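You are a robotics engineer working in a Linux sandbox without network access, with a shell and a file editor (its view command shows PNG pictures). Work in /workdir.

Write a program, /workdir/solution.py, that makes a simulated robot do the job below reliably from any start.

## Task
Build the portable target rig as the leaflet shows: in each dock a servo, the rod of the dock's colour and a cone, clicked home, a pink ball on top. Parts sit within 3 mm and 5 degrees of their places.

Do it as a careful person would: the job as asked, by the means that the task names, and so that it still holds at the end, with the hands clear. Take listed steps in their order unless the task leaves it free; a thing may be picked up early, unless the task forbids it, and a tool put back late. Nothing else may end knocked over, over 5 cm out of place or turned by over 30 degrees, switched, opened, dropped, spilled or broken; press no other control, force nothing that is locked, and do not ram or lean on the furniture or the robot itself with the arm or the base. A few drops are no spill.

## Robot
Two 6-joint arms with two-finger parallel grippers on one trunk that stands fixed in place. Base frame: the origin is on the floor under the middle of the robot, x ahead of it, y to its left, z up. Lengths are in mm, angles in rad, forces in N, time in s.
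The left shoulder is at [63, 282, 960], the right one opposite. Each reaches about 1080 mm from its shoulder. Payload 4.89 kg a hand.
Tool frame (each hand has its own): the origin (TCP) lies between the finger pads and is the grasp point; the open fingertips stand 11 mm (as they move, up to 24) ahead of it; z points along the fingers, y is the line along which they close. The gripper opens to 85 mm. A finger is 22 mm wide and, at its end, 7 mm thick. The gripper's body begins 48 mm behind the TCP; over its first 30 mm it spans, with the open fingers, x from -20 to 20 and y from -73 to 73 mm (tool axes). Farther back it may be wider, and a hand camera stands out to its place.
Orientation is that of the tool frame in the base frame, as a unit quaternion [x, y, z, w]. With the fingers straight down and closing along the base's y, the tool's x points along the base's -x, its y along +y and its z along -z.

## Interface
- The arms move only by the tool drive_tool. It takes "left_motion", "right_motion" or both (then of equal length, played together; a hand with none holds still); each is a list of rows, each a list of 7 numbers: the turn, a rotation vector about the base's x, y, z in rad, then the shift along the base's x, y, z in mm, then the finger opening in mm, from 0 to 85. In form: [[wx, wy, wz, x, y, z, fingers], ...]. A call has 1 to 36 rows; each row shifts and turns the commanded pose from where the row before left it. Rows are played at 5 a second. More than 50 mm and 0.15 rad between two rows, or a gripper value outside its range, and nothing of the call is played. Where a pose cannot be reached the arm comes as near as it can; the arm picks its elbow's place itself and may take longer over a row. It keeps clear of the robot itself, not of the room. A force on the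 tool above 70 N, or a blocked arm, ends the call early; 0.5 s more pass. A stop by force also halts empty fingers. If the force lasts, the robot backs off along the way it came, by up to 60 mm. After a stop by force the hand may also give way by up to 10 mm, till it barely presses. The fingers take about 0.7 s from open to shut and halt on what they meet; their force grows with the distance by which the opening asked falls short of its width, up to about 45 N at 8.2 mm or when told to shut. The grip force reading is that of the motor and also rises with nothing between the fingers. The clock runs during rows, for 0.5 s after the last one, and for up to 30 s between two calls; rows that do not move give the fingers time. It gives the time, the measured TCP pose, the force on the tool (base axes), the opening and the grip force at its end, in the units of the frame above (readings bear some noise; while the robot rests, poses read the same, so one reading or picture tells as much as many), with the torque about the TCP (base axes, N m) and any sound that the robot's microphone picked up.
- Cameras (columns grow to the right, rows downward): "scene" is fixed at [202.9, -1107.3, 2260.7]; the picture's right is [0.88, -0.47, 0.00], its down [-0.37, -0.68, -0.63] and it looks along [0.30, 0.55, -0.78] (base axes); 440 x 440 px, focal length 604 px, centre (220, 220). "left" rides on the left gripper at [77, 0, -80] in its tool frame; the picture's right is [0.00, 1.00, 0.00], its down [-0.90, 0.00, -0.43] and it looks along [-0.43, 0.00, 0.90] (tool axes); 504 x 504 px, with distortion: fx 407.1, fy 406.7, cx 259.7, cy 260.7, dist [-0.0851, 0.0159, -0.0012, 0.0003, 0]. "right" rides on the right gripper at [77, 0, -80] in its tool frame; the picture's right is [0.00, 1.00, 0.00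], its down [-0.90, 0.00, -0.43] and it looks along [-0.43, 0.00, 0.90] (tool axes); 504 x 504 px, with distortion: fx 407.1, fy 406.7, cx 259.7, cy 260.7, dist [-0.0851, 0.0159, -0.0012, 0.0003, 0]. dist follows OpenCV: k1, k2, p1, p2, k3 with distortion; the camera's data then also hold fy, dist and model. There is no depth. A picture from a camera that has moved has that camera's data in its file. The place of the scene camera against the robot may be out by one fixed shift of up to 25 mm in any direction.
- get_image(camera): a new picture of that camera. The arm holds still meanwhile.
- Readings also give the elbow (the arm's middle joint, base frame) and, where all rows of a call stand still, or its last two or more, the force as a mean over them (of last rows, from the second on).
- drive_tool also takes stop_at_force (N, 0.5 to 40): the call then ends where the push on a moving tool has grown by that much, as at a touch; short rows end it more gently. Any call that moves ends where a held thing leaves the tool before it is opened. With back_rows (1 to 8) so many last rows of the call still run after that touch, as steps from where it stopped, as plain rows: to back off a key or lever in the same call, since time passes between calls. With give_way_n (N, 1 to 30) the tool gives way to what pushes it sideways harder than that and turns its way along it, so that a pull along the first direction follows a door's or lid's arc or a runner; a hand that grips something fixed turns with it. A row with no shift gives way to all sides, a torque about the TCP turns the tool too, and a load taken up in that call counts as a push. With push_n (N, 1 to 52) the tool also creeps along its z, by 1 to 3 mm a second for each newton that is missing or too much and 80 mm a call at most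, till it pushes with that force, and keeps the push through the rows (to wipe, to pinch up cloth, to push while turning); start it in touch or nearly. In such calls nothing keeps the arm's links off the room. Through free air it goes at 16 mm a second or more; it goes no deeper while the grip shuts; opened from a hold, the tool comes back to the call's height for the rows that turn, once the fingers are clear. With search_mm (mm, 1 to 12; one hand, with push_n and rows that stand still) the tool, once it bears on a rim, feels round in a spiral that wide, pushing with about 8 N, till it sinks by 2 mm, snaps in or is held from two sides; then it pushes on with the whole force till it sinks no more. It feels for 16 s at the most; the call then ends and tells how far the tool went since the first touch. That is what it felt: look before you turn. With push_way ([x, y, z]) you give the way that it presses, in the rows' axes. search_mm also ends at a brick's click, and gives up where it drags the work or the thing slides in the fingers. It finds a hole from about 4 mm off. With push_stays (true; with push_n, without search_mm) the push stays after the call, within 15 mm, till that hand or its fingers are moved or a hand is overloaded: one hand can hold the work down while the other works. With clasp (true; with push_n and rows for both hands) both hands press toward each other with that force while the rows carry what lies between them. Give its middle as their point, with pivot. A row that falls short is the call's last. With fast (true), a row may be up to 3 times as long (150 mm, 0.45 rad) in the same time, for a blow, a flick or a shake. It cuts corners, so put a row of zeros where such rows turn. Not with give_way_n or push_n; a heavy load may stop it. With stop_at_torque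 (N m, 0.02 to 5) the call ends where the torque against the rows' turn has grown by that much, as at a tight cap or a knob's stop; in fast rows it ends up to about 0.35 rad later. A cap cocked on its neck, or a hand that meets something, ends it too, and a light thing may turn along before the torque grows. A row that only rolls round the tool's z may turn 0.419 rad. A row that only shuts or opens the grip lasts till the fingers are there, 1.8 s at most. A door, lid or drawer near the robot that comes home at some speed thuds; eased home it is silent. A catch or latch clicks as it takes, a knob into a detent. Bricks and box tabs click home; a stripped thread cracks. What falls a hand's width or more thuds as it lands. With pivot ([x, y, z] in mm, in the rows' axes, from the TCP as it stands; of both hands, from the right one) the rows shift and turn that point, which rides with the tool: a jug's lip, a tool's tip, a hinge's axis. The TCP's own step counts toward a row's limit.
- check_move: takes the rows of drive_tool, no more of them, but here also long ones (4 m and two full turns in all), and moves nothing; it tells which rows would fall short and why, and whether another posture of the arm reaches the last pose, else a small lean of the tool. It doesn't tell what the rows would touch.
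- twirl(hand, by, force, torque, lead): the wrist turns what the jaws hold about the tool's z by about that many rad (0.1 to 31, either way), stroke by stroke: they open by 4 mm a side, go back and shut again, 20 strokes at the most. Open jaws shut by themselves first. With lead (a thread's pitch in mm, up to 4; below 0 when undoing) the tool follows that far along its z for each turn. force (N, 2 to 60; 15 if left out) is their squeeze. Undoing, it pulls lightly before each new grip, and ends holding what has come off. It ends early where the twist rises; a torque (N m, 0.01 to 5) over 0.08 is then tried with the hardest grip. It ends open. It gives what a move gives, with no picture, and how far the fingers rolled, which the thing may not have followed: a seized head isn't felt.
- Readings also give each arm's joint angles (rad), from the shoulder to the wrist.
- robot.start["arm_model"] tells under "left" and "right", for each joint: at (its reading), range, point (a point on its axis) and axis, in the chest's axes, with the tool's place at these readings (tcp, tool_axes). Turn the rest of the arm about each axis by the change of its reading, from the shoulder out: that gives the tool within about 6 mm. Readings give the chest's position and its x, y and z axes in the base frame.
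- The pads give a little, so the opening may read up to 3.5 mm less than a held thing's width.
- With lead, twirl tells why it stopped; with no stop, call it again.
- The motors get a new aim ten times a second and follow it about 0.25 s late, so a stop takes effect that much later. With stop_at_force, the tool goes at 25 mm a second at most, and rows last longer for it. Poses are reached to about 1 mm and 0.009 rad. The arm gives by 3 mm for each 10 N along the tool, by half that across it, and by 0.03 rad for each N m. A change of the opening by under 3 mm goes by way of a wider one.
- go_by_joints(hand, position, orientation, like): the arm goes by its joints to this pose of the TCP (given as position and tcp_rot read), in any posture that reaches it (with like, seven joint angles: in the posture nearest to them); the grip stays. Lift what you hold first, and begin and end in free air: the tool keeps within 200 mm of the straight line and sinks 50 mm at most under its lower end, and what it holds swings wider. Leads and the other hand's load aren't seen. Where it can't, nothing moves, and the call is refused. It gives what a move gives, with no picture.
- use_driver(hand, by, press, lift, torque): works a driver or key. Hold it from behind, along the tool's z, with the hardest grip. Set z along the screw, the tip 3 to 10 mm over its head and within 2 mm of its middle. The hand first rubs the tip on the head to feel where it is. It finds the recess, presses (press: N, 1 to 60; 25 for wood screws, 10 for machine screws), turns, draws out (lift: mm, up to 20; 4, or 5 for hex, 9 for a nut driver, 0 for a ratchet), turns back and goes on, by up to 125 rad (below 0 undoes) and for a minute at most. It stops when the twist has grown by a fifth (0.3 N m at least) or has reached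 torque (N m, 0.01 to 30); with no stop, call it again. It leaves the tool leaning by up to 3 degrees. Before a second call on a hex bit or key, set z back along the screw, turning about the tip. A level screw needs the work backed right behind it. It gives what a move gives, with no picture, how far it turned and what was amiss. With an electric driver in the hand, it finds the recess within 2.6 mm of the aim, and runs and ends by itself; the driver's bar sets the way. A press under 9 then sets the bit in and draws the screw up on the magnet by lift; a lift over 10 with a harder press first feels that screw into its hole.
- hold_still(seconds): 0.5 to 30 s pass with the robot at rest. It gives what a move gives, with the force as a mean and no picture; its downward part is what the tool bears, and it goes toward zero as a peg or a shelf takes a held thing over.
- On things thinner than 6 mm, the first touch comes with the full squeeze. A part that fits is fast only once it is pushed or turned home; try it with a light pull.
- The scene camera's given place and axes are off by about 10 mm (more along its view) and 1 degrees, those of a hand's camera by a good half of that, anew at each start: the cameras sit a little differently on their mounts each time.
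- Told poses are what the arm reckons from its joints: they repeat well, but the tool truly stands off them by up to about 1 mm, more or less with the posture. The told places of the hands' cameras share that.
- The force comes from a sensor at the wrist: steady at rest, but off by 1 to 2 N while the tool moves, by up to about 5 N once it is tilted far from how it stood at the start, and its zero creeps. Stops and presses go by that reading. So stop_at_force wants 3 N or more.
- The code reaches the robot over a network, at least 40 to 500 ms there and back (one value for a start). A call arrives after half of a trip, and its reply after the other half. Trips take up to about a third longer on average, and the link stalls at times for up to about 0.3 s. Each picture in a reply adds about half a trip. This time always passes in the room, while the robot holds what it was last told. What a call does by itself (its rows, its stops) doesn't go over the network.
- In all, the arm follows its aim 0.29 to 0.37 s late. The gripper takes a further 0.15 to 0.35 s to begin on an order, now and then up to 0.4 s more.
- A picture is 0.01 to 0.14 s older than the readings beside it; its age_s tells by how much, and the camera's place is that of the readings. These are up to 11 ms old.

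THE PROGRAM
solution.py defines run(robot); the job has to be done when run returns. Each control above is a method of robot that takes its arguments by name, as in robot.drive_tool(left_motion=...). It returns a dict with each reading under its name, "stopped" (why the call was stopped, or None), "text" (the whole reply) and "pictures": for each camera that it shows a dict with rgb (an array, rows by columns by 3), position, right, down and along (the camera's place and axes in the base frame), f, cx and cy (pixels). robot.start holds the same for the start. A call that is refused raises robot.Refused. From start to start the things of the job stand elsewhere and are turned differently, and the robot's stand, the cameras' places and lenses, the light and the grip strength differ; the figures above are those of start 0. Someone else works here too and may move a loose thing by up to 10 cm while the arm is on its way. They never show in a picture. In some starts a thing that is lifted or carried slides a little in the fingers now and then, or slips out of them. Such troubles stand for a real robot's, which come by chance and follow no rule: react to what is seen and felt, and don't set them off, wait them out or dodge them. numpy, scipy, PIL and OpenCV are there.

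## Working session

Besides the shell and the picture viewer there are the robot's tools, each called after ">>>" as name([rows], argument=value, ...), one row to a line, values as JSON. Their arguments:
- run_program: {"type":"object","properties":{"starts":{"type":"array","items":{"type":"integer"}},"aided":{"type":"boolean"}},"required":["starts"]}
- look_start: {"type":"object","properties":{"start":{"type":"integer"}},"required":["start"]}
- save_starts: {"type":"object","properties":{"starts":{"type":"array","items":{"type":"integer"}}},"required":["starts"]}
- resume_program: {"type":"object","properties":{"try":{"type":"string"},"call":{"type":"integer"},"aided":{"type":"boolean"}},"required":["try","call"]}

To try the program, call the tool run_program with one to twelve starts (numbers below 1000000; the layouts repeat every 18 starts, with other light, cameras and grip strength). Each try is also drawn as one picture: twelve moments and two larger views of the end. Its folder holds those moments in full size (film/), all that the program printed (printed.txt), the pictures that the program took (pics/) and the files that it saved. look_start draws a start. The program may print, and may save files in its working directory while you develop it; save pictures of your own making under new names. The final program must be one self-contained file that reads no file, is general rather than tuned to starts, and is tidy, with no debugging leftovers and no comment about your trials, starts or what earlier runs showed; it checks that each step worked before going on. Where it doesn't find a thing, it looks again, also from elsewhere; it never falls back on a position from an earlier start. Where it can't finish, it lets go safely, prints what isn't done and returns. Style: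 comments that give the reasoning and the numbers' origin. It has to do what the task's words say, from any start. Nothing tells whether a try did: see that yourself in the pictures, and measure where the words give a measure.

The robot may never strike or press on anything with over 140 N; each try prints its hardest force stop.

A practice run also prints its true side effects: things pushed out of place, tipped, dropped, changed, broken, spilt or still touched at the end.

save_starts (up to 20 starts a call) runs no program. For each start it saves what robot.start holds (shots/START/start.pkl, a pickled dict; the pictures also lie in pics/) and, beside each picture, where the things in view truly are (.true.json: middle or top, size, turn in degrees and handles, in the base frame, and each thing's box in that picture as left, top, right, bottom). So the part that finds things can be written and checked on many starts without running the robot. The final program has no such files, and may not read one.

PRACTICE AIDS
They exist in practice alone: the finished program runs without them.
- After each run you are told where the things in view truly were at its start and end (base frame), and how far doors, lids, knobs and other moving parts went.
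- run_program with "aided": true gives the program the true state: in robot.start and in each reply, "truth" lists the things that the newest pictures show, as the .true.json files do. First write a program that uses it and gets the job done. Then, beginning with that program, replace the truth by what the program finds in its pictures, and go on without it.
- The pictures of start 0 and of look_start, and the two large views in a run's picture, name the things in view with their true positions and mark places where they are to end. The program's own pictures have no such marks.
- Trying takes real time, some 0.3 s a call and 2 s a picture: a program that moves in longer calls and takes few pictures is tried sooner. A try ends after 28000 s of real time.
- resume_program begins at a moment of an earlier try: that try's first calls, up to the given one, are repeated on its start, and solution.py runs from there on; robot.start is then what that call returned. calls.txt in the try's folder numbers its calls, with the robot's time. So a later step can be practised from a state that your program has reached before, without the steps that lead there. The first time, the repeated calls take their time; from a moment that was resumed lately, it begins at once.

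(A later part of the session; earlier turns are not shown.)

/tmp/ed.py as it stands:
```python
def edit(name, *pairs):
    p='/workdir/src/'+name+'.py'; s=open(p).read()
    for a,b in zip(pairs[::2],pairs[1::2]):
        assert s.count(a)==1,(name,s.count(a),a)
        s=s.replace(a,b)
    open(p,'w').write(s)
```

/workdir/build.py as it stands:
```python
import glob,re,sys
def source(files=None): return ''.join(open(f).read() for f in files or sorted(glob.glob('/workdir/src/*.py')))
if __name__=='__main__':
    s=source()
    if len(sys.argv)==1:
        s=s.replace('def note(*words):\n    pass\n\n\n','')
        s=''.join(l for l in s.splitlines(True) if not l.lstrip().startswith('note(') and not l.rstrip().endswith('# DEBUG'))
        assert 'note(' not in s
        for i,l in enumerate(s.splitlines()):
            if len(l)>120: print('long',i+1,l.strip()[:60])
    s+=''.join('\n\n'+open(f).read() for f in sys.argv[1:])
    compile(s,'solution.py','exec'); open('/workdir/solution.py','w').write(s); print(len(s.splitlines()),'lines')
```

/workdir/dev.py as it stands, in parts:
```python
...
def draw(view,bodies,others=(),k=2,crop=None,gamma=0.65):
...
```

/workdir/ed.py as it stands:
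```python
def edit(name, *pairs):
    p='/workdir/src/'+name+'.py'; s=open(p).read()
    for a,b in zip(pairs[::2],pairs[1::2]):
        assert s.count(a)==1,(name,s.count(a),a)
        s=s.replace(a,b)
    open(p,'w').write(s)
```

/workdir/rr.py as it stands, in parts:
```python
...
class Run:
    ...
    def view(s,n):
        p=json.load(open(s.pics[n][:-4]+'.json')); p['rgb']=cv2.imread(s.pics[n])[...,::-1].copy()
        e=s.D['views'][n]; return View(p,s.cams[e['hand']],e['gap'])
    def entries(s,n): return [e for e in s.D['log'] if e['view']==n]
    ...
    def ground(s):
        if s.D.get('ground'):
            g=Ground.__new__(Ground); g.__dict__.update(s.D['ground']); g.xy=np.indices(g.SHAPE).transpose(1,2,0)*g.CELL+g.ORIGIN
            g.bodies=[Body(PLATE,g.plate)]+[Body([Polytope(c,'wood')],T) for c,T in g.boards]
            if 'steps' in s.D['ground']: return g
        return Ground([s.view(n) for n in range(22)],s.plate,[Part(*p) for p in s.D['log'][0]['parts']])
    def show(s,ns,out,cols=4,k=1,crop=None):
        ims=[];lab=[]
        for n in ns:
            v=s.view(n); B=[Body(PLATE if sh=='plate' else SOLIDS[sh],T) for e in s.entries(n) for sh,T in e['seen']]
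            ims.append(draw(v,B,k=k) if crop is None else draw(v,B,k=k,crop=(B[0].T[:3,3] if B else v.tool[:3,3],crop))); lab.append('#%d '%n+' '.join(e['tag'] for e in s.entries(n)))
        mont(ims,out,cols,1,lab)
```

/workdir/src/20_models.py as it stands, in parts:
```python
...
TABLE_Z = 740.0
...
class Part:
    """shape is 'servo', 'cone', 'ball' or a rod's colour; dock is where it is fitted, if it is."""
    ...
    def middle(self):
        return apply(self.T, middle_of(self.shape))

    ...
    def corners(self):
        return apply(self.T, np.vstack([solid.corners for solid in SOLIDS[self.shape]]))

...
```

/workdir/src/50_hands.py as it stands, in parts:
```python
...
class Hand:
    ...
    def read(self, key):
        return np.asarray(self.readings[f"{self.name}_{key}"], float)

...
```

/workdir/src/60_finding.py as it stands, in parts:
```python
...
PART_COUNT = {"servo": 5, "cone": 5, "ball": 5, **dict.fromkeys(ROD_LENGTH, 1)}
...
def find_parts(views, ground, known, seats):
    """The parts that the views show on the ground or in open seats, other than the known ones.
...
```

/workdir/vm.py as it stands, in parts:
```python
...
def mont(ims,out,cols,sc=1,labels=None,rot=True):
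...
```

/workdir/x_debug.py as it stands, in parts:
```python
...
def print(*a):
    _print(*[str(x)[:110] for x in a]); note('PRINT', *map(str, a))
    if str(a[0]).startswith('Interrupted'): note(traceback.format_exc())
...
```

```bash
cd /workdir && python3 - <<'E'
from rr import *
r=Run('030_start59')
r.show([26,36,37,47,57,70],'/tmp/a.png',3,1)
E
cat src/60_finding.py src/65_close.py
```

```text
# ---------------------------------------------------------------------------
# Finding the parts
# ---------------------------------------------------------------------------
PART_COUNT = {"servo": 5, "cone": 5, "ball": 5, **dict.fromkeys(ROD_LENGTH, 1)}
# The search lattice is half as wide as the thinnest part.
CELL = 4.0


def views_of(point, views, most):
    """The nearest views that show a point."""
    shown = [view for view in views if view.shows(point)]
    return sorted(shown, key=lambda view: norm(view.T[:3, 3] - point))[:most]


def evidence(view, ground):
    """For each of SIGNS and each pixel: SURE where it shows, -SURE where not, 0 where the picture cannot tell."""
    uv = np.mgrid[0:view.size[1]:4, 0:view.size[0]:4][::-1].transpose(1, 2, 0) + 1.5
    on_table = ground.read(ground.table, view.on_plane(uv, TABLE_Z)).reshape(uv.shape[:2])
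    shown = 2 * (view.signs(ground.plate) - SURE // 2)
    # The floor is as dark as the parts, and a ball may hide a black part.
    shown[0, (cv2.resize(on_table.astype(np.float32), view.size) < 0.99) | (view.mask("pink") > 0)] = 0
    shown[:, view.open == 0] = shown[:, [0, -1]] = shown[:, :, [0, -1]] = 0
    return shown


def read_pixels(image, uv, sign):
    u, v = (np.clip(np.rint(uv[..., k]), 0, image.shape[2 - k] - 1).astype(int) for k in (0, 1))
    return image[sign, v, u] / np.float32(SURE)


def marked_cells(shown, ground, wanted):
    """For each of SIGNS the cells over the table in whose direction most views show it.

    White marks none, as the table itself looks white enough."""
    xy = ground.xy[::2, ::2][wanted[::2, ::2]]
    layers = []
    for z in np.arange(TABLE_Z + 3, TABLE_Z + 100, CELL):
        cells = np.c_[xy, np.full(len(xy), z)]
        total = sum(read_pixels(image, view.project(cells), slice(None)) for view, image in shown.items())
        layers.append([cells[(total[sign] > 1.2) & (name != "white")] for sign, name in enumerate(SIGNS)])
    return [np.vstack(marked) for marked in zip(*layers)]


def cells_beside(part, cells):
    return [marked[part_distance(part.shape, apply(inverse(part.T), marked)) > 5] for marked in cells]


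def rest_turns(shape, leaning):
    """The ways in which a part can come to rest on level ground, or else leaning on something."""
    def round_z(R, count, span=2 * np.pi):
        return [turn(span * k / count * EZ) @ R for k in range(count)]

    if shape == "ball":
        return [np.eye(3)]
    if leaning:
        step = rad(7 if shape in ROD_LENGTH else 20)
        return [R for lean in np.arange(step, np.pi, step)
                for spin in round_z(np.eye(3), 4 if shape == "servo" else 1, np.pi)
                for R in round_z(turn(lean * EY) @ spin, int(2 * np.pi * np.sin(lean) / step) + 1)]
    if shape == "cone":
        return [np.eye(3), turn(np.pi * EX)] + round_z(LYING["cone"][0], 16)
    if shape == "servo":
        return round_z(np.eye(3), 8, np.pi) + round_z(LYING["servo"][0], 16) + round_z(LYING["servo"][1], 16)
    return [np.eye(3)] + round_z(LYING["rod"][0], 60)


@cache
def faces(shape, direction):
    """Points on a 4 mm lattice that look black or coloured from a direction, and the sign of each."""
    middle, toward = middle_of(shape), unit(np.array(direction) + 1e-3)
    reach = max(middle[2], BALL_R) + 16
    lattice = np.mgrid[-reach:reach:CELL, -reach:reach:CELL, 0:1].reshape(3, -1).T
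    eye = middle + 500 * toward
    rays = unit(middle + lattice @ (swing(EZ, toward) @ turn(0.4 * EZ)).T - eye)
    depth, colour, _ = cast(eye, rays, [Body(SOLIDS[shape], np.eye(4))])
    hit, sign = np.nonzero(norm(colour[:, None] - [LOOKS[name] for name in SIGNS], axis=2) < 0.01)
    return eye + rays[hit] * depth[hit, None], sign


# Heights on a part's axis that show one sign from nearly all sides. The second is for when the first is hidden,
# or hangs over the table's edge.
ANCHORS = {"servo": [(73, "black"), (15, "black")], "cone": [(42, "black"), (12, "black")], "ball": [(0, "pink")],
           "white": [(70, "black"), (112, "black")],
           **{colour: [(41, colour)] for colour in ROD_LENGTH if colour in HUES}}
# How well a guess must agree with the views (from -1 to 1) to be worth a fit. A guess is coarse, so thin and
# two-coloured parts agree little even when it is right.
LEAST_SCORE = {"cone": 0.3, "ball": 0.3, "servo": -0.05, "white": 0.15}


def proposals(shape, anchor, cells, shown, ground, leaning):
    """(area, part) for resting parts that account for a good deal of what the views show."""
    point, sign = anchor[0] * EZ, SIGNS.index(anchor[1])
    tiles, tile_of = np.unique(cells[sign][:, :2] // 48, axis=0, return_inverse=True)
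    rests = [(R, Part(shape, pose(-R @ point, R)).bounds[0][2]) for R in rest_turns(shape, leaning)]
    found = []
    for tile in range(len(tiles)):
        anchors = cells[sign][tile_of.ravel() == tile]
        middle = anchors.mean(0)
        level = 80 if leaning else min(ground.read(ground.height, anchors).max(), RACK_H)
        views = views_of(middle, shown, 5)
        shifts = [view.project(anchors) - view.project(middle) for view in views]
        for R, below in rests:
            gap = anchors[:, 2] + below - TABLE_Z
            resting = np.flatnonzero((gap > (-14 if shape == "ball" else -3)) & (gap < level + 3))
            if len(resting) and len(views) > 1:
                score, most = 0.0, 0
                for view, shift in zip(views, shifts):
                    points, signs = faces(shape, tuple(np.rint(4 * unit((view.T[:3, 3] - middle) @ R))))
                    uv = view.project(middle + (points - point) @ R.T)
                    score = score + read_pixels(shown[view], uv + shift[resting, None], signs).sum(1, dtype=float)
                    most += len(points)
                if score.max() > LEAST_SCORE.get(shape, -0.2) * most:
                    T = pose(anchors[resting[score.argmax()]] - R @ point, R)
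                    found.append((score.max() / len(views), Part(shape, T)))
    return sorted(found, key=lambda entry: -entry[0])[:25 if leaning else None]


def filling(part, views, others, plate):
    """How many of a part's points that are not hidden look as they should, and how many there are."""
    right = total = 0.0
    for view in views:
        eye = view.T[:3, 3]
        points, signs = faces(part.shape, tuple(np.rint(8 * unit((eye - part.middle) @ part.T[:3, :3]))))
        points = apply(part.T, points)
        uv = view.project(points)
        seen = (view.within(uv) & (view.sample(view.open, uv) > 0)
                & (cast(eye, unit(points - eye), others)[0] > norm(points - eye, axis=1)))
        right, total = right + read_pixels(view.signs(plate), uv, signs)[seen].sum(dtype=float), total + seen.sum()
    return right, total


def judge(part, result, views, others, plate):
    """A fit's merit: the share of its edges that are found times the share of its faces that look right."""
    right, total = filling(part, views, others, plate)
    return result.quality * right / (total + 5)


def is_gone(part, views, others, plate):
    """Whether the views show a good piece of the part's place, and no part there."""
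    right, total = filling(part, views, others, plate)
    return total > 25 and right < 0.35 * total


def overlap(a, b):
    """Whether two parts would have to share space."""
    if norm(a.middle - b.middle) > 150:
        return False
    return (part_distance(b.shape, apply(inverse(b.T) @ a.T, BEADS[a.shape][:, :3])) < 2).mean() > 0.2


def settled(part, ground):
    """A part that seems to lean a little stands upright, and one that lies touches the ground."""
    axis = part.T[:3, 2]
    if part.lean < 0.1:
        R, gap = swing(axis, EZ) @ part.T[:3, :3], 0.0
    else:
        # A round part is turned about its axis so that one of the grips comes from straight above.
        R = part.T[:3, :3] if part.kind == "servo" else swing(EZ, axis) @ turn(heading(axis) * EZ)
        lowest = part.corners[part.corners[:, 2].argmin()]
        gap = lowest[2] - TABLE_Z - ground.read(ground.height, lowest)
    return Part(part.shape, pose(part.middle - R @ middle_of(part.shape) - gap * (-12 < gap < 3) * EZ, R))


def find_parts(views, ground, known, seats):
    """The parts that the views show on the ground or in open seats, other than the known ones.

    A wrong guess has a merit of under 0.4; a rod, which is glossy and thin, seldom gets more than 0.7."""
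    shown = {view: evidence(view, ground) for view in views}
    # A ball may have rolled into the gap beside the table.
    cells = marked_cells(shown, ground, ground.grown(ground.table, 60) & ground.grown(ground.height < ground.TALL, 30))
    for part in known:
        cells = cells_beside(part, cells)
    wanted = {shape: count - sum(part.shape == shape for part in known) for shape, count in PART_COUNT.items()}
    tried, results, sure = [], [], list(known)

    def lacking(shape):
        return sum(part.shape == shape for part in sure) < PART_COUNT[shape]

    def guesses():
        yield from (Part(seat.shape, raised(seat.T, up)) for seat in seats for up in (0, 6) if known)
        for k, leaning in ((0, False), (1, False), (0, True)):
            tried.clear()
            queue = [entry for shape in filter(lacking, wanted) for anchor in ANCHORS[shape][k:k + 1]
                     for entry in proposals(shape, anchor, cells, shown, ground, leaning)]
            yield from (guess for _, guess in sorted(queue, key=lambda entry: -entry[0]))

    for guess in guesses():
        alike = sum(other.shape == guess.shape and abs(other.lean - guess.lean) < 0.3
                    and norm(other.middle - guess.middle) < 30 for other in tried)
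        if alike >= 3 or not lacking(guess.shape) or any(overlap(guess, part) for part in sure):
            continue
        tried.append(guess)
        seen_by = views_of(guess.middle, views, 7)
        others = ground.bodies + [part.body for part in sure if norm(part.middle - guess.middle) < 200]
        spread = np.r_[[1e-4 if guess.kind == "ball" else 0.15] * 3, [5] * 3]
        result = fit(guess.body.solids, guess.T, spread, pose(guess.middle), seen_by, others, (6, 5, 4, 3, 2, 2))
        part = Part(guess.shape, result.T)
        merit = judge(part, result, seen_by, others, ground.plate)
        results.append((merit, part))
        if merit > (0.5 if part.kind == "rod" else 0.62) and not any(overlap(part, other) for other in sure):
            sure.append(part)
            cells[:] = cells_beside(part, cells)
    found = []
    for merit, part in sorted(results, key=lambda entry: -entry[0]):
        if (merit > (0.3 if part.shape in HUES else 0.43 if part.shape == "white" else 0.37) and wanted[part.shape] > 0
                and not any(overlap(part, other) for other in [*known, *found])):
            wanted[part.shape] -= 1
            found.append(part)
    find_parts.results = results  # DEBUG
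    return [settled(part, ground) for part in found]


# ---------------------------------------------------------------------------
# Close looks
# ---------------------------------------------------------------------------
# How far edges are sought (px), round by round, for a part that may be up to about 10 mm off.
WIDE_REACHES = (22, 16, 11, 7, 5, 3, 2)


def without_spin(part, T):
    """A round part's pose T, turned back about its axis to match the part's pose: that turn cannot be seen."""
    if part.kind == "servo":
        return T
    R = part.T[:3, :3]
    return pose(T[:3, 3], R if part.kind == "ball" else swing(R[:, 2], T[:3, 2]) @ R)


def measure(part, spread, about, view, others, plate, reaches=(8, 5, 3, 3, 2)):
    """A part as one view shows it, with the merit of that fit."""
    spread = np.multiply(spread, [1e-3] * 3 + [1] * 3) if part.kind == "ball" else spread
    result = fit(part.body.solids, part.T, spread, about, [view], others, reaches)
    seen = Part(part.shape, without_spin(part, result.T), part.dock)
    return judge(seen, result, [view], others + view.fingers(), plate), seen


def measure_resting(part, view, others, plate):
    """A loose part near where it is expected. It may have shifted or turned, but it keeps its height."""
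    tip, sink = (0.004, 1.2) if part.lean < 0.1 else (0.008, 0.5) if part.kind == "rod" else (0.04, 1.2)
    near = measure(part, (tip, tip, 0.06, 2, 2, sink), pose(part.middle), view, others, plate)
    if near[0] > 0.55:
        return near
    # A rod has about 7 degrees of play in the rack.
    tip = 0.05 if part.kind == "rod" and part.lean < 0.2 else tip
    wide = measure(part, (tip, tip, 0.2, 6, 6, sink), pose(part.middle), view, others, plate, WIDE_REACHES)
    return max(near, wide, key=lambda entry: entry[0])


def ends_found(part, view, others):
    """The share of the edges across a part's axis that show in place. A rod's long sides fit almost any slide."""
    line = outline(view, part.body, others + view.fingers())
    across = np.abs(line.normals @ unit(view.project(part.middle) - view.project(part.T[:3, 3]))) > 0.8
    if not across.any():
        return 0.0
    offset, strength = find_edges(view, view.project(apply(part.T, line.points[across])), line.normals[across],
                                  line.contrast[across], 5)
    return np.mean((np.abs(offset) < 2) & (strength > 0.1))


def measure_held(shape, grip, view, others, plate):
    """A held part. The pads fix it across their faces; along them it may have slid down, or turned."""
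    shape = "squeezed ball" if shape == "ball" else shape
    part = Part(shape, view.tool @ inverse(grip.T))
    pinch = backed(view.tool, 12 - fingertip(grip.width))
    fits = [measure(part, (0.008, 0.015, 0.008, 1.0, 0.4, 1.0), pinch, view, others, plate)]

    def score(entry):
        merit, seen = entry
        return 0.6 * merit + 0.4 * ends_found(seen, view, others) if seen.kind == "rod" else merit

    if score(fits[0]) < 0.6:
        across = view.tool[:3, 1]
        down = unit(across * across[2] - EZ)
        for slide, tip in itertools.product(range(0, 60 if part.kind == "rod" else 40, 8),
                                            (0,) if part.kind == "ball" else (0, -0.2, 0.2)):
            slid = Part(shape, twisted(pinch, (0, tip, 0, 0, 0, 0)) @ inverse(pinch) @ shifted(part.T, slide * down))
            fits.append(measure(slid, (0.02, 0.15, 0.02, 6, 0.5, 6), pinch, view, others, plate, WIDE_REACHES))
            if score(fits[-1]) > 0.7:
                break
    # A slide is believed only where it explains the picture clearly better.
    return max(fits, key=lambda entry: score(entry) + 0.1 * (entry is fits[0]))
```

View /tmp/a.png

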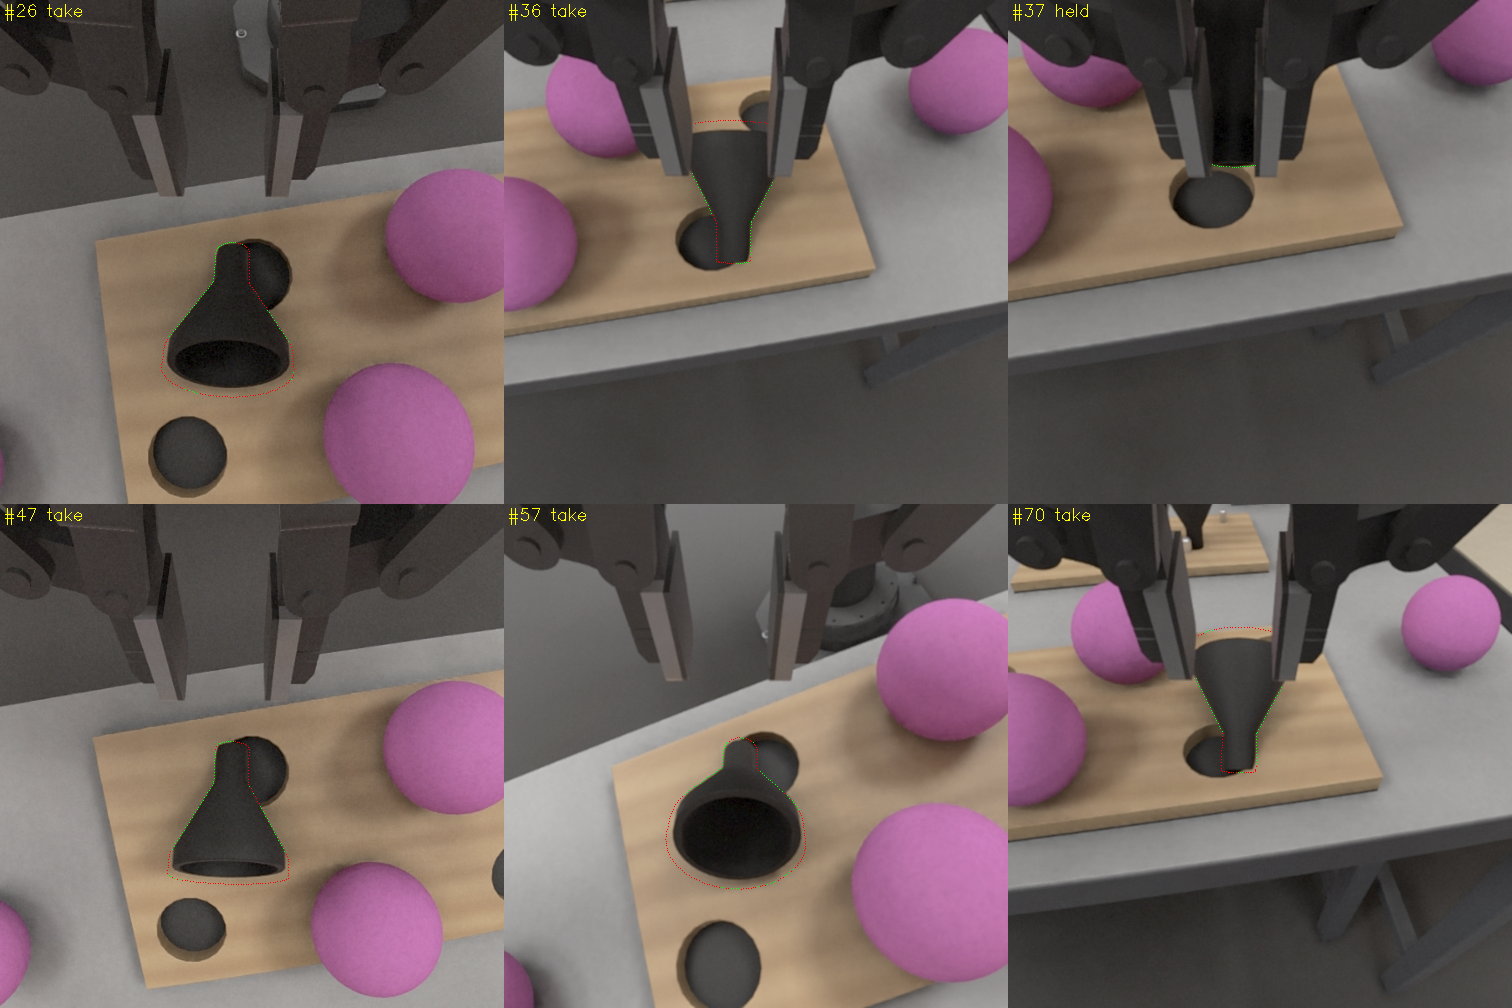

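```bash
cd /workdir && cat > t.py <<'E'
from rr import *
import rr,dev,sys
G=dev.__dict__
out=[]
def spy(part,ground):
    if part.lean>0.1:
        lo=part.corners[part.corners[:,2].argmin()]
        out.append((part.shape,part.middle.round(),round(np.degrees(part.lean)),round(lo[2]-TABLE_Z,1),round(float(ground.read(ground.height,lo)),1)))
    return part
G['settled']=spy
for d in sorted(glob.glob('runs/01[4-9]_*/dump.pkl')+glob.glob('runs/022_*/dump.pkl'))[int(sys.argv[1])::2]:
    try: r=Run(d.split('/')[1])
    except Exception as e: print(d,e); continue
    used={e['view'] for e in r.D['log']}; N=len(r.D['views']); n=22; g=None; seen=set()
    while n<N:
        if n in used: n+=1; continue
        m=n
        while m<N and m not in used: m+=1
        if m<N and 3<=m-n<=10:
            parts=r.parts(m); e=r.entries(m)[0]
            lying=[p for p in parts if p.lean>0.1]+[Part(*s) for s in e['seen'] if s[0] in PART_COUNT and Part(*s).lean>0.1]
            key=tuple(tuple((p.middle//8).astype(int)) for p in lying)
            if lying and key not in seen and len(seen)<6:
                seen.add(key)
                g=g or r.ground()
                known=[p for p in parts if p.lean<=0.1]+[Part(*s) for s in e['seen'] if s[0] in PART_COUNT and Part(*s).lean<=0.1 and e['tag']=='take']
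                out.clear(); find_parts([r.view(k) for k in range(n,m)],g,known,[])
                for o in out: print(d.split('/')[1],*o,'gap %.1f'%(o[3]-o[4]),flush=True)
        n=m
E
(python3 t.py 0 > /tmp/g0.txt 2>&1 & python3 t.py 1 > /tmp/g1.txt 2>&1; wait); cat /tmp/g0.txt /tmp/g1.txt | cut -c1-110
```

```text
014_start16 cone [ 852. -249.  762.] 62 1.6 0.0 gap 1.6
014_start16 white [ 838. -216.  755.] 99 0.5 0.0 gap 0.5
014_start16 cone [ 853. -249.  762.] 62 1.6 0.0 gap 1.6
014_start16 green [981. -95. 749.] 94 -0.2 0.0 gap -0.2
014_start16 green [981. -95. 749.] 94 -0.4 0.0 gap -0.4
014_start16 cone [ 853. -247.  761.] 67 2.4 0.0 gap 2.4
014_start16 yellow [769.  65. 754.] 92 7.2 10.0 gap -2.8
014_start16 cone [ 975. -211.  757.] 71 0.0 0.0 gap 0.0
014_start16 cone [ 852. -249.  763.] 61 1.8 0.0 gap 1.8
014_start16 cone [ 972. -209.  758.] 71 1.4 0.0 gap 1.4
014_start16 cone [1011. -264.  785.] 8 15.5 0.0 gap 15.5
014_start16 cone [ 851. -246.  764.] 63 3.5 0.0 gap 3.5
014_start16 cone [ 973. -210.  756.] 71 -0.5 0.0 gap -0.5
017_start32 servo [656. 421. 753.] 90 -0.6 0.0 gap -0.6
017_start32 white [840. -27. 755.] 90 8.9 10.0 gap -1.1
017_start32 green [1022.   71.  747.] 91 0.5 0.0 gap 0.5
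017_start32 blue [934. 316. 767.] 91 21.3 22.0 gap -0.7
017_start32 green [1022.   71.  747.] 92 0.5 0.0 gap 0.5
017_start32 blue [945. 135. 746.] 91 -0.3 0.0 gap -0.3
017_start32 green [1013.   72.  746.] 91 -0.2 0.0 gap -0.2
017_start32 green [1013.   71.  746.] 91 -0.3 0.0 gap -0.3
017_start32 blue [899.  39. 754.] 92 7.0 0.0 gap 7.0
017_start34 servo [760.  52. 763.] 84 5.0 10.0 gap -5.0
017_start34 cone [ 853. -252.  761.] 70 4.1 0.0 gap 4.1
017_start34 yellow [910.  14. 756.] 90 9.8 10.0 gap -0.2
017_start34 cone [1046. -295.  761.] 69 3.9 0.0 gap 3.9
017_start34 blue [1066.  235.  746.] 91 0.3 0.0 gap 0.3
017_start34 cone [ 847. -244.  764.] 63 4.4 0.0 gap 4.4
017_start34 blue [1062.  233.  749.] 89 1.7 0.0 gap 1.7
017_start34 red [863. -22. 755.] 90 8.5 10.0 gap -1.5
017_start34 yellow [683. 244. 746.] 90 -1.1 0.0 gap -1.1
017_start34 blue [1062.  235.  748.] 90 1.5 0.0 gap 1.5
017_start34 red [863. -21. 756.] 90 9.3 10.0 gap -0.7
017_start34 red [865. -24. 753.] 91 6.8 10.0 gap -3.2
017_start34 blue [1063.  235.  748.] 90 1.6 0.0 gap 1.6
017_start34 yellow [608. 131. 746.] 90 -0.9 0.0 gap -0.9
018_start38 cone [656. 168. 756.] 71 -0.3 0.0 gap -0.3
019_start49 cone [667. 422. 756.] 71 -0.5 0.0 gap -0.5
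019_start53 cone [736.  90. 763.] 77 3.5 0.0 gap 3.5
014_start15 servo [1006.  226.  765.] 89 0.4 0.0 gap 0.4
014_start15 servo [900. 117. 767.] 90 9.2 10.0 gap -0.8
014_start15 servo [922. 129. 763.] 90 9.4 10.0 gap -0.6
014_start15 blue [879. 501. 826.] 7 0.9 22.0 gap -21.1
014_start15 blue [1043.  117.  746.] 91 0.0 0.0 gap 0.0
014_start17 servo [ 711. -123.  758.] 102 2.3 0.0 gap 2.3
014_start17 green [972. -89. 749.] 95 -1.4 0.0 gap -1.4
014_start17 cone [671.  23. 756.] 71 -0.7 0.0 gap -0.7
014_start17 green [647. 124. 745.] 93 -2.6 0.0 gap -2.6
014_start17 cone [671.  23. 756.] 71 -0.6 0.0 gap -0.6
014_start17 cone [683. 299. 756.] 71 -1.1 0.0 gap -1.1
017_start33 servo [846. 256. 762.] 90 8.8 10.0 gap -1.2
017_start33 green [889. 373. 816.] 7 1.1 22.0 gap -20.9
017_start33 white [851. -43. 755.] 89 8.5 10.0 gap -1.5
017_start33 yellow [831. 314. 763.] 100 9.4 10.0 gap -0.6
017_start33 yellow [831. 314. 763.] 100 9.0 10.0 gap -1.0
017_start33 blue [1028.  211.  746.] 91 -0.3 0.0 gap -0.3
017_start33 yellow [832. 315. 762.] 100 8.7 10.0 gap -1.3
017_start33 blue [1028.  211.  746.] 91 -0.2 0.0 gap -0.2
017_start33 red [897. 249. 755.] 90 7.9 10.0 gap -2.1
017_start35 white [839. -83. 754.] 92 7.3 10.0 gap -2.7
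018_start41 servo [953. 487. 766.] 77 -0.4 0.0 gap -0.4
018_start41 cone [986. -81. 787.] 16 17.7 0.0 gap 17.7
018_start41 cone [ 675. -322.  763.] 59 1.6 12.0 gap -10.4
019_start46 servo [ 753. -201.  776.] 77 9.3 10.0 gap -0.7
019_start46 servo [866. 450. 753.] 90 -0.4 0.0 gap -0.4
019_start46 cone [ 889. -377.  766.] 72 9.4 12.0 gap -2.6
019_start48 cone [ 922. -147.  761.] 83 -0.4 0.0 gap -0.4
019_start52 cone [ 846. -247.  762.] 62 1.5 0.0 gap 1.5
019_start52 cone [ 839. -188.  778.] 179 8.9 10.0 gap -1.1
```

```bash
cd /workdir && python3 - <<'E'
from ed import edit
edit('60_finding',
'''    """A part that seems to lean a little stands upright, and one that lies touches the ground."""''',
'''    """A part that seems to lean a little stands upright, and one that lies touches the ground.

    Its height is seen to within 4 mm; if it reaches deeper than that, it dips into a hole that the map lacks."""''',
"(-12 < gap < 3)","(-4 < gap < 3)")
edit('70_job',"""# Twenty parts, a few that have to be put aside first, and as many steps again for troubles.
MOST_STEPS = 60""","""# Twenty parts, a few that have to be put aside first, and twice as many steps again for troubles.
MOST_STEPS = 80""")
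edit('50_hands',"for _ in range(5):\n            before","for _ in range(8):\n            before")
E
python3 build.py x_debug.py
```

```text
2357 lines
```

>>> run_program(starts=[72,73,74,75,76,77])

```text
start 72: the program ran to its end; ended at 789 s after 380 calls; force stops 0; side effects: none; picture: runs/031_start72/film.png
truly, at the start (base frame, mm): target ball middle [1002.0, -189.0, 769.0], turned -57.0 degrees; target ball middle [979.0, 19.0, 769.0], turned 96.0 degrees; target ball middle [717.0, -556.0, 769.0], turned -177.0 degrees; target ball middle [661.0, -289.0, 769.0], turned -20.0 degrees; target ball middle [642.0, -398.0, 769.0], turned -156.0 degrees; target servo middle [1092.0, 350.0, 782.0], turned -132.0 degrees; red grip rod middle [801.0, 276.0, 787.0], turned -82.0 degrees; ball cone middle [893.0, -193.0, 779.0], turned -9.0 degrees; target servo middle [657.0, 21.0, 782.0], turned -57.0 degrees; blue grip rod middle [855.0, 390.0, 827.0], turned -82.0 degrees; ball cone middle [912.0, -268.0, 779.0], turned 81.0 degrees; target servo middle [673.0, 158.0, 782.0], turned -136.0 degrees; yellow grip rod middle [791.0, 345.0, 797.0], turned -82.0 degrees; ball cone middle [1049.0, -338.0, 769.0], turned 43.0 degrees; target servo middle [712.0, 320.0, 782.0], turned 147.0 degrees; green grip rod middle [875.0, 252.0, 817.0], turned -82.0 degrees
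truly, at the end (base frame, mm): target ball middle [870.0, -95.0, 1028.0], turned -84.0 degrees; target ball middle [790.0, 130.0, 968.0], turned 92.0 degrees; target ball middle [870.0, 55.0, 1048.0], turned -63.0 degrees; target ball middle [790.0, -170.0, 1008.0], turned -4.0 degrees; target ball middle [790.0, -20.0, 988.0], turned -125.0 degrees; target servo middle [790.0, 130.0, 795.0], turned -90.0 degrees; red grip rod middle [790.0, 130.0, 862.0], turned -98.0 degrees; ball cone middle [790.0, -170.0, 959.0], turned -9.0 degrees; target servo middle [790.0, -170.0, 795.0], turned -90.0 degrees; blue grip rod middle [870.0, 55.0, 902.0], turned -99.0 degrees; ball cone middle [870.0, -95.0, 979.0], turned 127.0 degrees; target servo middle [790.0, -20.0, 795.0], turned -91.0 degrees; yellow grip rod middle [790.0, -20.0, 872.0], turned -108.0 degrees; ball cone middle [790.0, -20.0, 939.0], turned 57.0 degrees; target servo middle [870.0, -95.0, 795.0], turned 90.0 degrees; green grip rod middle [870.0, -95.0, 892.0], turned -114.0 degrees
The rig is built.
cpu 104 views 114 MB 257

start 73: the program ran to its end; ended at 843 s after 372 calls; force stops 0; side effects: none; picture: runs/031_start73/film.png
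truly, at the start (base frame, mm): target ball middle [971.0, -193.0, 769.0], turned 88.0 degrees; target ball middle [671.0, -135.0, 769.0], turned 175.0 degrees; target ball middle [781.0, -568.0, 769.0], turned -60.0 degrees; target ball middle [656.0, -233.0, 769.0], turned 126.0 degrees; target ball middle [612.0, -414.0, 769.0], turned 93.0 degrees; target servo middle [719.0, 475.0, 782.0], turned -89.0 degrees; red grip rod middle [843.0, 268.0, 787.0], turned -84.0 degrees; ball cone middle [974.0, 44.0, 769.0], turned -165.0 degrees; target servo middle [705.0, 395.0, 782.0], turned 156.0 degrees; blue grip rod middle [901.0, 380.0, 827.0], turned -84.0 degrees; ball cone middle [829.0, -150.0, 779.0], turned -56.0 degrees; target servo middle [834.0, 509.0, 782.0], turned -175.0 degrees; yellow grip rod middle [835.0, 338.0, 797.0], turned -84.0 degrees; ball cone middle [839.0, -242.0, 759.0], turned -83.0 degrees; target servo middle [974.0, 474.0, 782.0], turned -179.0 degrees; green grip rod middle [916.0, 241.0, 817.0], turned -84.0 degrees
truly, at the end (base frame, mm): target ball middle [790.0, -170.0, 1008.0], turned 62.0 degrees; target ball middle [790.0, 130.0, 968.0], turned -170.0 degrees; target ball middle [870.0, -95.0, 1028.0], turned -30.0 degrees; target ball middle [870.0, 55.0, 1048.0], turned 156.0 degrees; target ball middle [790.0, -20.0, 988.0], turned 128.0 degrees; target servo middle [870.0, -95.0, 795.0], turned -90.0 degrees; red grip rod middle [790.0, 130.0, 862.0], turned -99.0 degrees; ball cone middle [790.0, -20.0, 939.0], turned -105.0 degrees; target servo middle [790.0, -170.0, 795.0], turned 90.0 degrees; blue grip rod middle [870.0, 55.0, 902.0], turned -101.0 degrees; ball cone middle [870.0, 55.0, 999.0], turned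 -42.0 degrees; target servo middle [870.0, 55.0, 795.0], turned 90.0 degrees; yellow grip rod middle [790.0, -20.0, 872.0], turned -96.0 degrees; ball cone middle [790.0, -170.0, 959.0], turned -99.0 degrees; target servo middle [790.0, -20.0, 795.0], turned 90.0 degrees; green grip rod middle [870.0, -95.0, 892.0], turned -114.0 degrees
The rig is built.
cpu 117 views 114 MB 259

start 74: the program ran to its end; ended at 937 s after 391 calls; force stops 0; side effects: none; picture: runs/031_start74/film.png
truly, at the start (base frame, mm): target ball middle [1061.0, -321.0, 769.0], turned 79.0 degrees; target ball middle [684.0, -608.0, 769.0], turned 23.0 degrees; target ball middle [880.0, -608.0, 769.0], turned -138.0 degrees; target ball middle [638.0, -343.0, 769.0], turned -30.0 degrees; target ball middle [653.0, -486.0, 769.0], turned 36.0 degrees; target servo middle [693.0, 333.0, 782.0], turned -4.0 degrees; red grip rod middle [801.0, 271.0, 787.0], turned -91.0 degrees; ball cone middle [876.0, -32.0, 779.0], turned 35.0 degrees; target servo middle [721.0, 217.0, 782.0], turned 26.0 degrees; blue grip rod middle [873.0, 375.0, 827.0], turned -91.0 degrees; ball cone middle [674.0, -220.0, 769.0], turned -44.0 degrees; target servo middle [692.0, 388.0, 782.0], turned -15.0 degrees; yellow grip rod middle [802.0, 341.0, 797.0], turned -91.0 degrees; ball cone middle [1019.0, -474.0, 769.0], turned -170.0 degrees; target servo middle [662.0, -31.0, 782.0], turned -168.0 degrees; green grip rod middle [871.0, 235.0, 817.0], turned -91.0 degrees
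truly, at the end (base frame, mm): target ball middle [790.0, -220.0, 1008.0], turned 82.0 degrees; target ball middle [870.0, 5.0, 1048.0], turned 68.0 degrees; target ball middle [790.0, -70.0, 988.0], turned -109.0 degrees; target ball middle [790.0, 80.0, 968.0], turned -14.0 degrees; target ball middle [870.0, -145.0, 1028.0], turned 51.0 degrees; target servo middle [790.0, -70.0, 795.0], turned -90.0 degrees; red grip rod middle [790.0, 80.0, 862.0], turned -106.0 degrees; ball cone middle [790.0, 80.0, 919.0], turned 52.0 degrees; target servo middle [870.0, -145.0, 795.0], turned 90.0 degrees; blue grip rod middle [870.0, 5.0, 902.0], turned -111.0 degrees; ball cone middle [790.0, -220.0, 959.0], turned 44.0 degrees; target servo middle [870.0, 5.0, 795.0], turned -90.0 degrees; yellow grip rod middle [790.0, -70.0, 872.0], turned -118.0 degrees; ball cone middle [790.0, -70.0, 939.0], turned -109.0 degrees; target servo middle [790.0, -220.0, 795.0], turned -89.0 degrees; green grip rod middle [870.0, -145.0, 892.0], turned -121.0 degrees
the fingers did not get the cone; looking again
The rig is built.
cpu 112 views 116 MB 257

start 75: the program ran to its end; ended at 849 s after 395 calls; force stops 0; side effects: none; picture: runs/031_start75/film.png
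truly, at the start (base frame, mm): target ball middle [1022.0, -71.0, 769.0], turned -178.0 degrees; target ball middle [973.0, 54.0, 769.0], turned -25.0 degrees; target ball middle [782.0, -467.0, 769.0], turned -173.0 degrees; target ball middle [683.0, -35.0, 769.0], turned 94.0 degrees; target ball middle [621.0, -223.0, 769.0], turned 79.0 degrees; target servo middle [994.0, 334.0, 782.0], turned -81.0 degrees; red grip rod middle [835.0, 395.0, 787.0], turned -91.0 degrees; ball cone middle [793.0, -265.0, 771.0], turned -170.0 degrees; target servo middle [735.0, 337.0, 782.0], turned 120.0 degrees; blue grip rod middle [907.0, 499.0, 827.0], turned -91.0 degrees; ball cone middle [811.0, -41.0, 779.0], turned -3.0 degrees; target servo middle [1005.0, 478.0, 782.0], turned 173.0 degrees; yellow grip rod middle [836.0, 465.0, 797.0], turned -91.0 degrees; ball cone middle [981.0, -483.0, 769.0], turned 146.0 degrees; target servo middle [701.0, 487.0, 782.0], turned -37.0 degrees; green grip rod middle [905.0, 359.0, 817.0], turned -91.0 degrees
truly, at the end (base frame, mm): target ball middle [790.0, -70.0, 1008.0], turned 160.0 degrees; target ball middle [790.0, 80.0, 988.0], turned -28.0 degrees; target ball middle [870.0, 5.0, 1028.0], turned -142.0 degrees; target ball middle [790.0, 230.0, 968.0], turned 123.0 degrees; target ball middle [870.0, 155.0, 1048.0], turned 109.0 degrees; target servo middle [870.0, 155.0, 795.0], turned -90.0 degrees; red grip rod middle [790.0, 230.0, 862.0], turned -104.0 degrees; ball cone middle [790.0, -70.0, 959.0], turned -19.0 degrees; target servo middle [790.0, -70.0, 795.0], turned 90.0 degrees; blue grip rod middle [870.0, 155.0, 902.0], turned -119.0 degrees; ball cone middle [790.0, 230.0, 919.0], turned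 25.0 degrees; target servo middle [790.0, 230.0, 795.0], turned 90.0 degrees; yellow grip rod middle [790.0, 80.0, 872.0], turned -123.0 degrees; ball cone middle [790.0, 80.0, 939.0], turned -169.0 degrees; target servo middle [790.0, 80.0, 795.0], turned -90.0 degrees; green grip rod middle [870.0, 5.0, 892.0], turned -111.0 degrees
the cone has slipped from the fingers; looking again
The rig is built.
cpu 116 views 121 MB 257

start 76: the program ran to its end; ended at 936 s after 407 calls; force stops 0; side effects: none; picture: runs/031_start76/film.png
truly, at the start (base frame, mm): target ball middle [787.0, -134.0, 775.0], turned -77.0 degrees; target ball middle [783.0, -270.0, 775.0], turned -90.0 degrees; target ball middle [645.0, -306.0, 769.0], turned -107.0 degrees; target ball middle [679.0, 56.0, 769.0], turned -176.0 degrees; target ball middle [611.0, -198.0, 769.0], turned -95.0 degrees; target servo middle [714.0, 423.0, 782.0], turned 145.0 degrees; red grip rod middle [796.0, 385.0, 787.0], turned -97.0 degrees; ball cone middle [988.0, -65.0, 769.0], turned -169.0 degrees; target servo middle [975.0, 405.0, 782.0], turned 9.0 degrees; blue grip rod middle [877.0, 481.0, 827.0], turned -97.0 degrees; ball cone middle [849.0, -437.0, 769.0], turned 49.0 degrees; target servo middle [969.0, 235.0, 782.0], turned -88.0 degrees; yellow grip rod middle [804.0, 455.0, 797.0], turned -97.0 degrees; ball cone middle [770.0, -434.0, 769.0], turned -22.0 degrees; target servo middle [715.0, 353.0, 782.0], turned 141.0 degrees; green grip rod middle [861.0, 342.0, 817.0], turned -97.0 degrees
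truly, at the end (base frame, mm): target ball middle [790.0, 80.0, 988.0], turned 3.0 degrees; target ball middle [790.0, -70.0, 1008.0], turned -105.0 degrees; target ball middle [870.0, 5.0, 1028.0], turned -91.0 degrees; target ball middle [870.0, 155.0, 1048.0], turned -176.0 degrees; target ball middle [790.0, 230.0, 968.0], turned -44.0 degrees; target servo middle [870.0, 155.0, 795.0], turned 90.0 degrees; red grip rod middle [790.0, 230.0, 862.0], turned -97.0 degrees; ball cone middle [870.0, 5.0, 979.0], turned 175.0 degrees; target servo middle [790.0, 230.0, 795.0], turned 90.0 degrees; blue grip rod middle [870.0, 155.0, 902.0], turned -118.0 degrees; ball cone middle [790.0, 230.0, 919.0], turned 93.0 degrees; target servo middle [790.0, -70.0, 795.0], turned -90.0 degrees; yellow grip rod middle [790.0, 80.0, 872.0], turned -126.0 degrees; ball cone middle [870.0, 155.0, 999.0], turned 23.0 degrees; target servo middle [790.0, 80.0, 795.0], turned 90.0 degrees; green grip rod middle [870.0, 5.0, 892.0], turned -115.0 degrees
the ball has slipped from the fingers; looking again
the ball has slid in the fingers; looking again
The rig is built.
cpu 111 views 125 MB 259

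start 77: the program ran to its end; ended at 955 s after 432 calls; force stops 0; side effects: none; picture: runs/031_start77/film.png
truly, at the start (base frame, mm): target ball middle [920.0, -455.0, 769.0], turned 43.0 degrees; target ball middle [739.0, -264.0, 775.0], turned -89.0 degrees; target ball middle [730.0, -462.0, 769.0], turned 150.0 degrees; target ball middle [663.0, -221.0, 775.0], turned -89.0 degrees; target ball middle [689.0, -16.0, 769.0], turned 89.0 degrees; target servo middle [1030.0, 515.0, 782.0], turned -10.0 degrees; red grip rod middle [814.0, 381.0, 787.0], turned -59.0 degrees; ball cone middle [993.0, -115.0, 769.0], turned 161.0 degrees; target servo middle [706.0, 212.0, 782.0], turned -147.0 degrees; blue grip rod middle [820.0, 507.0, 827.0], turned -59.0 degrees; ball cone middle [917.0, -314.0, 779.0], turned 176.0 degrees; target servo middle [996.0, 234.0, 782.0], turned 153.0 degrees; yellow grip rod middle [778.0, 441.0, 797.0], turned -59.0 degrees; target servo middle [1034.0, 403.0, 782.0], turned -143.0 degrees; green grip rod middle [892.0, 387.0, 817.0], turned -59.0 degrees; ball cone middle [831.0, 98.0, 779.0], turned -178.0 degrees
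truly, at the end (base frame, mm): target ball middle [870.0, 5.0, 1028.0], turned 74.0 degrees; target ball middle [790.0, -70.0, 1008.0], turned -74.0 degrees; target ball middle [790.0, 80.0, 988.0], turned -166.0 degrees; target ball middle [870.0, 155.0, 1048.0], turned -61.0 degrees; target ball middle [790.0, 230.0, 968.0], turned 119.0 degrees; target servo middle [870.0, 155.0, 795.0], turned -90.0 degrees; red grip rod middle [790.0, 230.0, 862.0], turned -60.0 degrees; ball cone middle [870.0, 155.0, 999.0], turned 176.0 degrees; target servo middle [870.0, 5.0, 795.0], turned -90.0 degrees; blue grip rod middle [870.0, 155.0, 902.0], turned -88.0 degrees; ball cone middle [870.0, 5.0, 979.0], turned 91.0 degrees; target servo middle [790.0, 80.0, 795.0], turned 90.0 degrees; yellow grip rod middle [790.0, 80.0, 872.0], turned -94.0 degrees; ball cone middle [790.0, -70.0, 959.0], turned -1.0 degrees; target servo middle [790.0, 230.0, 795.0], turned -90.0 degrees; green grip rod middle [870.0, 5.0, 892.0], turned -74.0 degrees
the servo has slipped from the fingers; looking again
the cone is not where it was; looking again
The rig is built.
cpu 126 views 130 MB 259
```

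```bash
cd /workdir; for s in 74 75 76 77; do echo == $s; grep -B5 -A3 "PRINT the" runs/031_start$s/log.txt | cut -c1-170; done; echo; echo low merits; for s in 72 73 74 75 76 77; do awk -v s=$s '($2=="take"||$2=="after"||$2=="seat") && $4<0.45 {print s": "$0}' runs/031_start$s/log.txt | cut -c1-100; done
```

```text
== 74
 576.9   press [0.5 -0.2 -0.8] True [1.2 0.7 3.9]
 580.7 after #73  0.86 [-0.0 -0.0 0.0 -0.1 -0.6 -0.4]
 587.9 move right cone(674,-220,768 l0)->yellow cost 3.7 tilt 24 w48
 592.7 take #74  0.85 [-0.0 0.0 -0.0 0.1 0.1 -0.3]
 599.6 shut 0.00 48.80
 603.8 PRINT the fingers did not get the cone; looking again
 620.4 found cone [695.9 -136.8 756.9] 70.66
 620.4 stock 20
 620.4 move right cone(1019,-474,768 l0)->yellow cost 3.9 tilt 32 w48
== 75
 488.2 after #73  0.86 [-0.1 -0.1 -0.0 0.5 0.0 -0.2]
 494.1 move right cone(793,-264,770 l0)->blue cost 4.0 tilt 40 w48
 498.8 take #74  0.84 [0.0 -0.1 -0.0 0.7 0.0 0.2]
 506.2 shut 48.50 48.80
 509.2   ! right [789.4 -265.2 836.8] stopped in row 9 (right hand): the held thing left the tool; the commanded pose is now the measured one {} None
 511.2 PRINT the cone has slipped from the fingers; looking again
 525.8 found cone [773.3 -257.1 762.7] 59.48
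 525.8 stock 20
 525.8 move right cone(939,-251,778 l0)->blue cost 4.0 tilt 40 w48
== 76
 730.3 take #94  0.82 [0.0 0.0 0.0 0.2 0.1 -0.0]
 737.2 shut 43.20 58.00
 740.2   ! left [681.4 -77.4 815.4] stopped in row 9 (left hand): the held thing left the tool; the commanded pose is now the measured one {} None
 740.2 held #95  0.02 [0.0 0.0 0.0 -0.6 -0.1 -0.0] 43.20
 745.7 held #96  0.00 [0.0 0.0 0.0 -1.0 -0.1 -0.4] 43.20
 748.0 PRINT the ball has slipped from the fingers; looking again
 764.9 found ball [684.7 -78.6 769.1] 0.00
 764.9 stock 20
 764.9 move left ball(684,-78,769 l0)->yellow cost 7.5 tilt 0 w58
--
 839.4 move right ball(783,-270,773 l0)->white cost 9.7 tilt 0 w58
 844.4 take #110  0.89 [0.0 0.0 0.0 -0.4 0.1 0.1]
 851.3   ! right [784.0 -270.4 781.7] stopped in row 2 (right hand): the held thing left the tool; the commanded pose is now the measured one {} None
 853.2 shut 43.60 58.00
 855.9 held #111  0.71 [0.0 -0.0 -0.0 -0.6 -0.0 -11.0] 43.90
 864.5 PRINT the ball has slid in the fingers; looking again
 879.9 found ball [783.4 -270.2 774.2] 0.00
 879.9 stock 20
 879.9 move right ball(783,-270,774 l0)->white cost 9.4 tilt 0 w58
== 77
 270.1 move left servo(1035,401,781 l0)->blue cost 4.7 tilt 32 w47
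 276.7 take #42  0.88 [0.1 0.1 -0.7 -0.2 0.3 -0.1]
 284.1 shut 48.10 47.80
 286.3 held #43  0.71 [-0.7 0.1 -0.2 -0.1 0.8 -1.0] 48.10
 290.8   ! left [866.3 154.2 834.0] stopped in row 15 (left hand): the held thing left the tool; the commanded pose is now the measured one {} None
 292.9 PRINT the servo has slipped from the fingers; looking again
 307.4 found servo [961.7 188.4 753.6] 89.79
 307.4 stock 20
 307.4 move left servo(1030,513,782 l0)->blue cost 6.3 tilt 24 w26
--
 572.1 seat #83  0.66 [-0.0 -0.0 0.0 0.4 -0.3 -0.1]
 576.8   press [0.4 0.3 0.1] True [0.4 -0.5 4.4]
 580.8 after #84  0.85 [-0.0 -0.0 0.0 0.7 0.4 0.0]
 588.4 move right cone(917,-314,778 l0)->blue cost 4.0 tilt 40 w48
 593.6 take #85  0.06 [0.0 0.0 -0.0 -0.8 2.3 -1.3]
 593.6 PRINT the cone is not where it was; looking again
 607.3 found cone [980.4 -313.3 766.1] 70.84
 607.3 stock 20
 607.3 move right cone(993,-115,769 l0)->blue cost 4.0 tilt 40 w48

low merits
73:  611.0 seat #84  0.00 [0.0 0.0 0.0 0.0 0.0 0.0]
77:  593.6 take #85  0.06 [0.0 0.0 -0.0 -0.8 2.3 -1.3]
77:  750.2 seat #104  0.00 [0.0 0.0 0.0 0.0 0.0 0.0]
```

```bash
cd /workdir && for f in runs/01[289]_*/printed.txt runs/02[238]_*/printed.txt runs/031_*/printed.txt; do grep -H "not where\|did not get\|no longer\|met some" $f | sed 's/runs.//; s/.printed.txt//; s/; looking again//' | sort | uniq -c; done; python3 - <<'E'
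from rr import *
r=Run('031_start77'); r2=Run('031_start74')
ims=[draw(r.view(n),[],k=1) for n in (82,83,84,85)]+[draw(r2.view(n),[],k=1) for n in (74,75,76,77)]
mont(ims,'/tmp/a.png',4,0.8,['77#82','83','84','85','74#74','75','76','77'])
E
```

```text
      1 012_start6:the cone is not where it was
      1 012_start7:the fingers did not get the ball
      1 018_start38:the cone is not where it was
      1 018_start41:the cone is not where it was
      1 019_start46:the fingers did not get the cone
      2 019_start47:the fingers did not get the ball
      5 019_start47:the fingers met something at the ball
      1 019_start47:the fingers met something at the blue rod
      1 019_start47:the fingers met something at the green rod
      2 019_start47:the fingers met something at the red rod
      2 019_start47:the fingers met something at the servo
      2 019_start47:the fingers met something at the white rod
      1 019_start48:the cone is not where it was
      1 019_start49:the cone is not where it was
      1 023_start55:the cone is not where it was
      1 023_start55:the fingers did not get the ball
      1 023_start57:the fingers did not get the cone
      1 028_start60:the ball is not where it was
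      7 028_start60:the fingers did not get the cone
      1 031_start74:the fingers did not get the cone
      1 031_start77:the cone is not where it was
```

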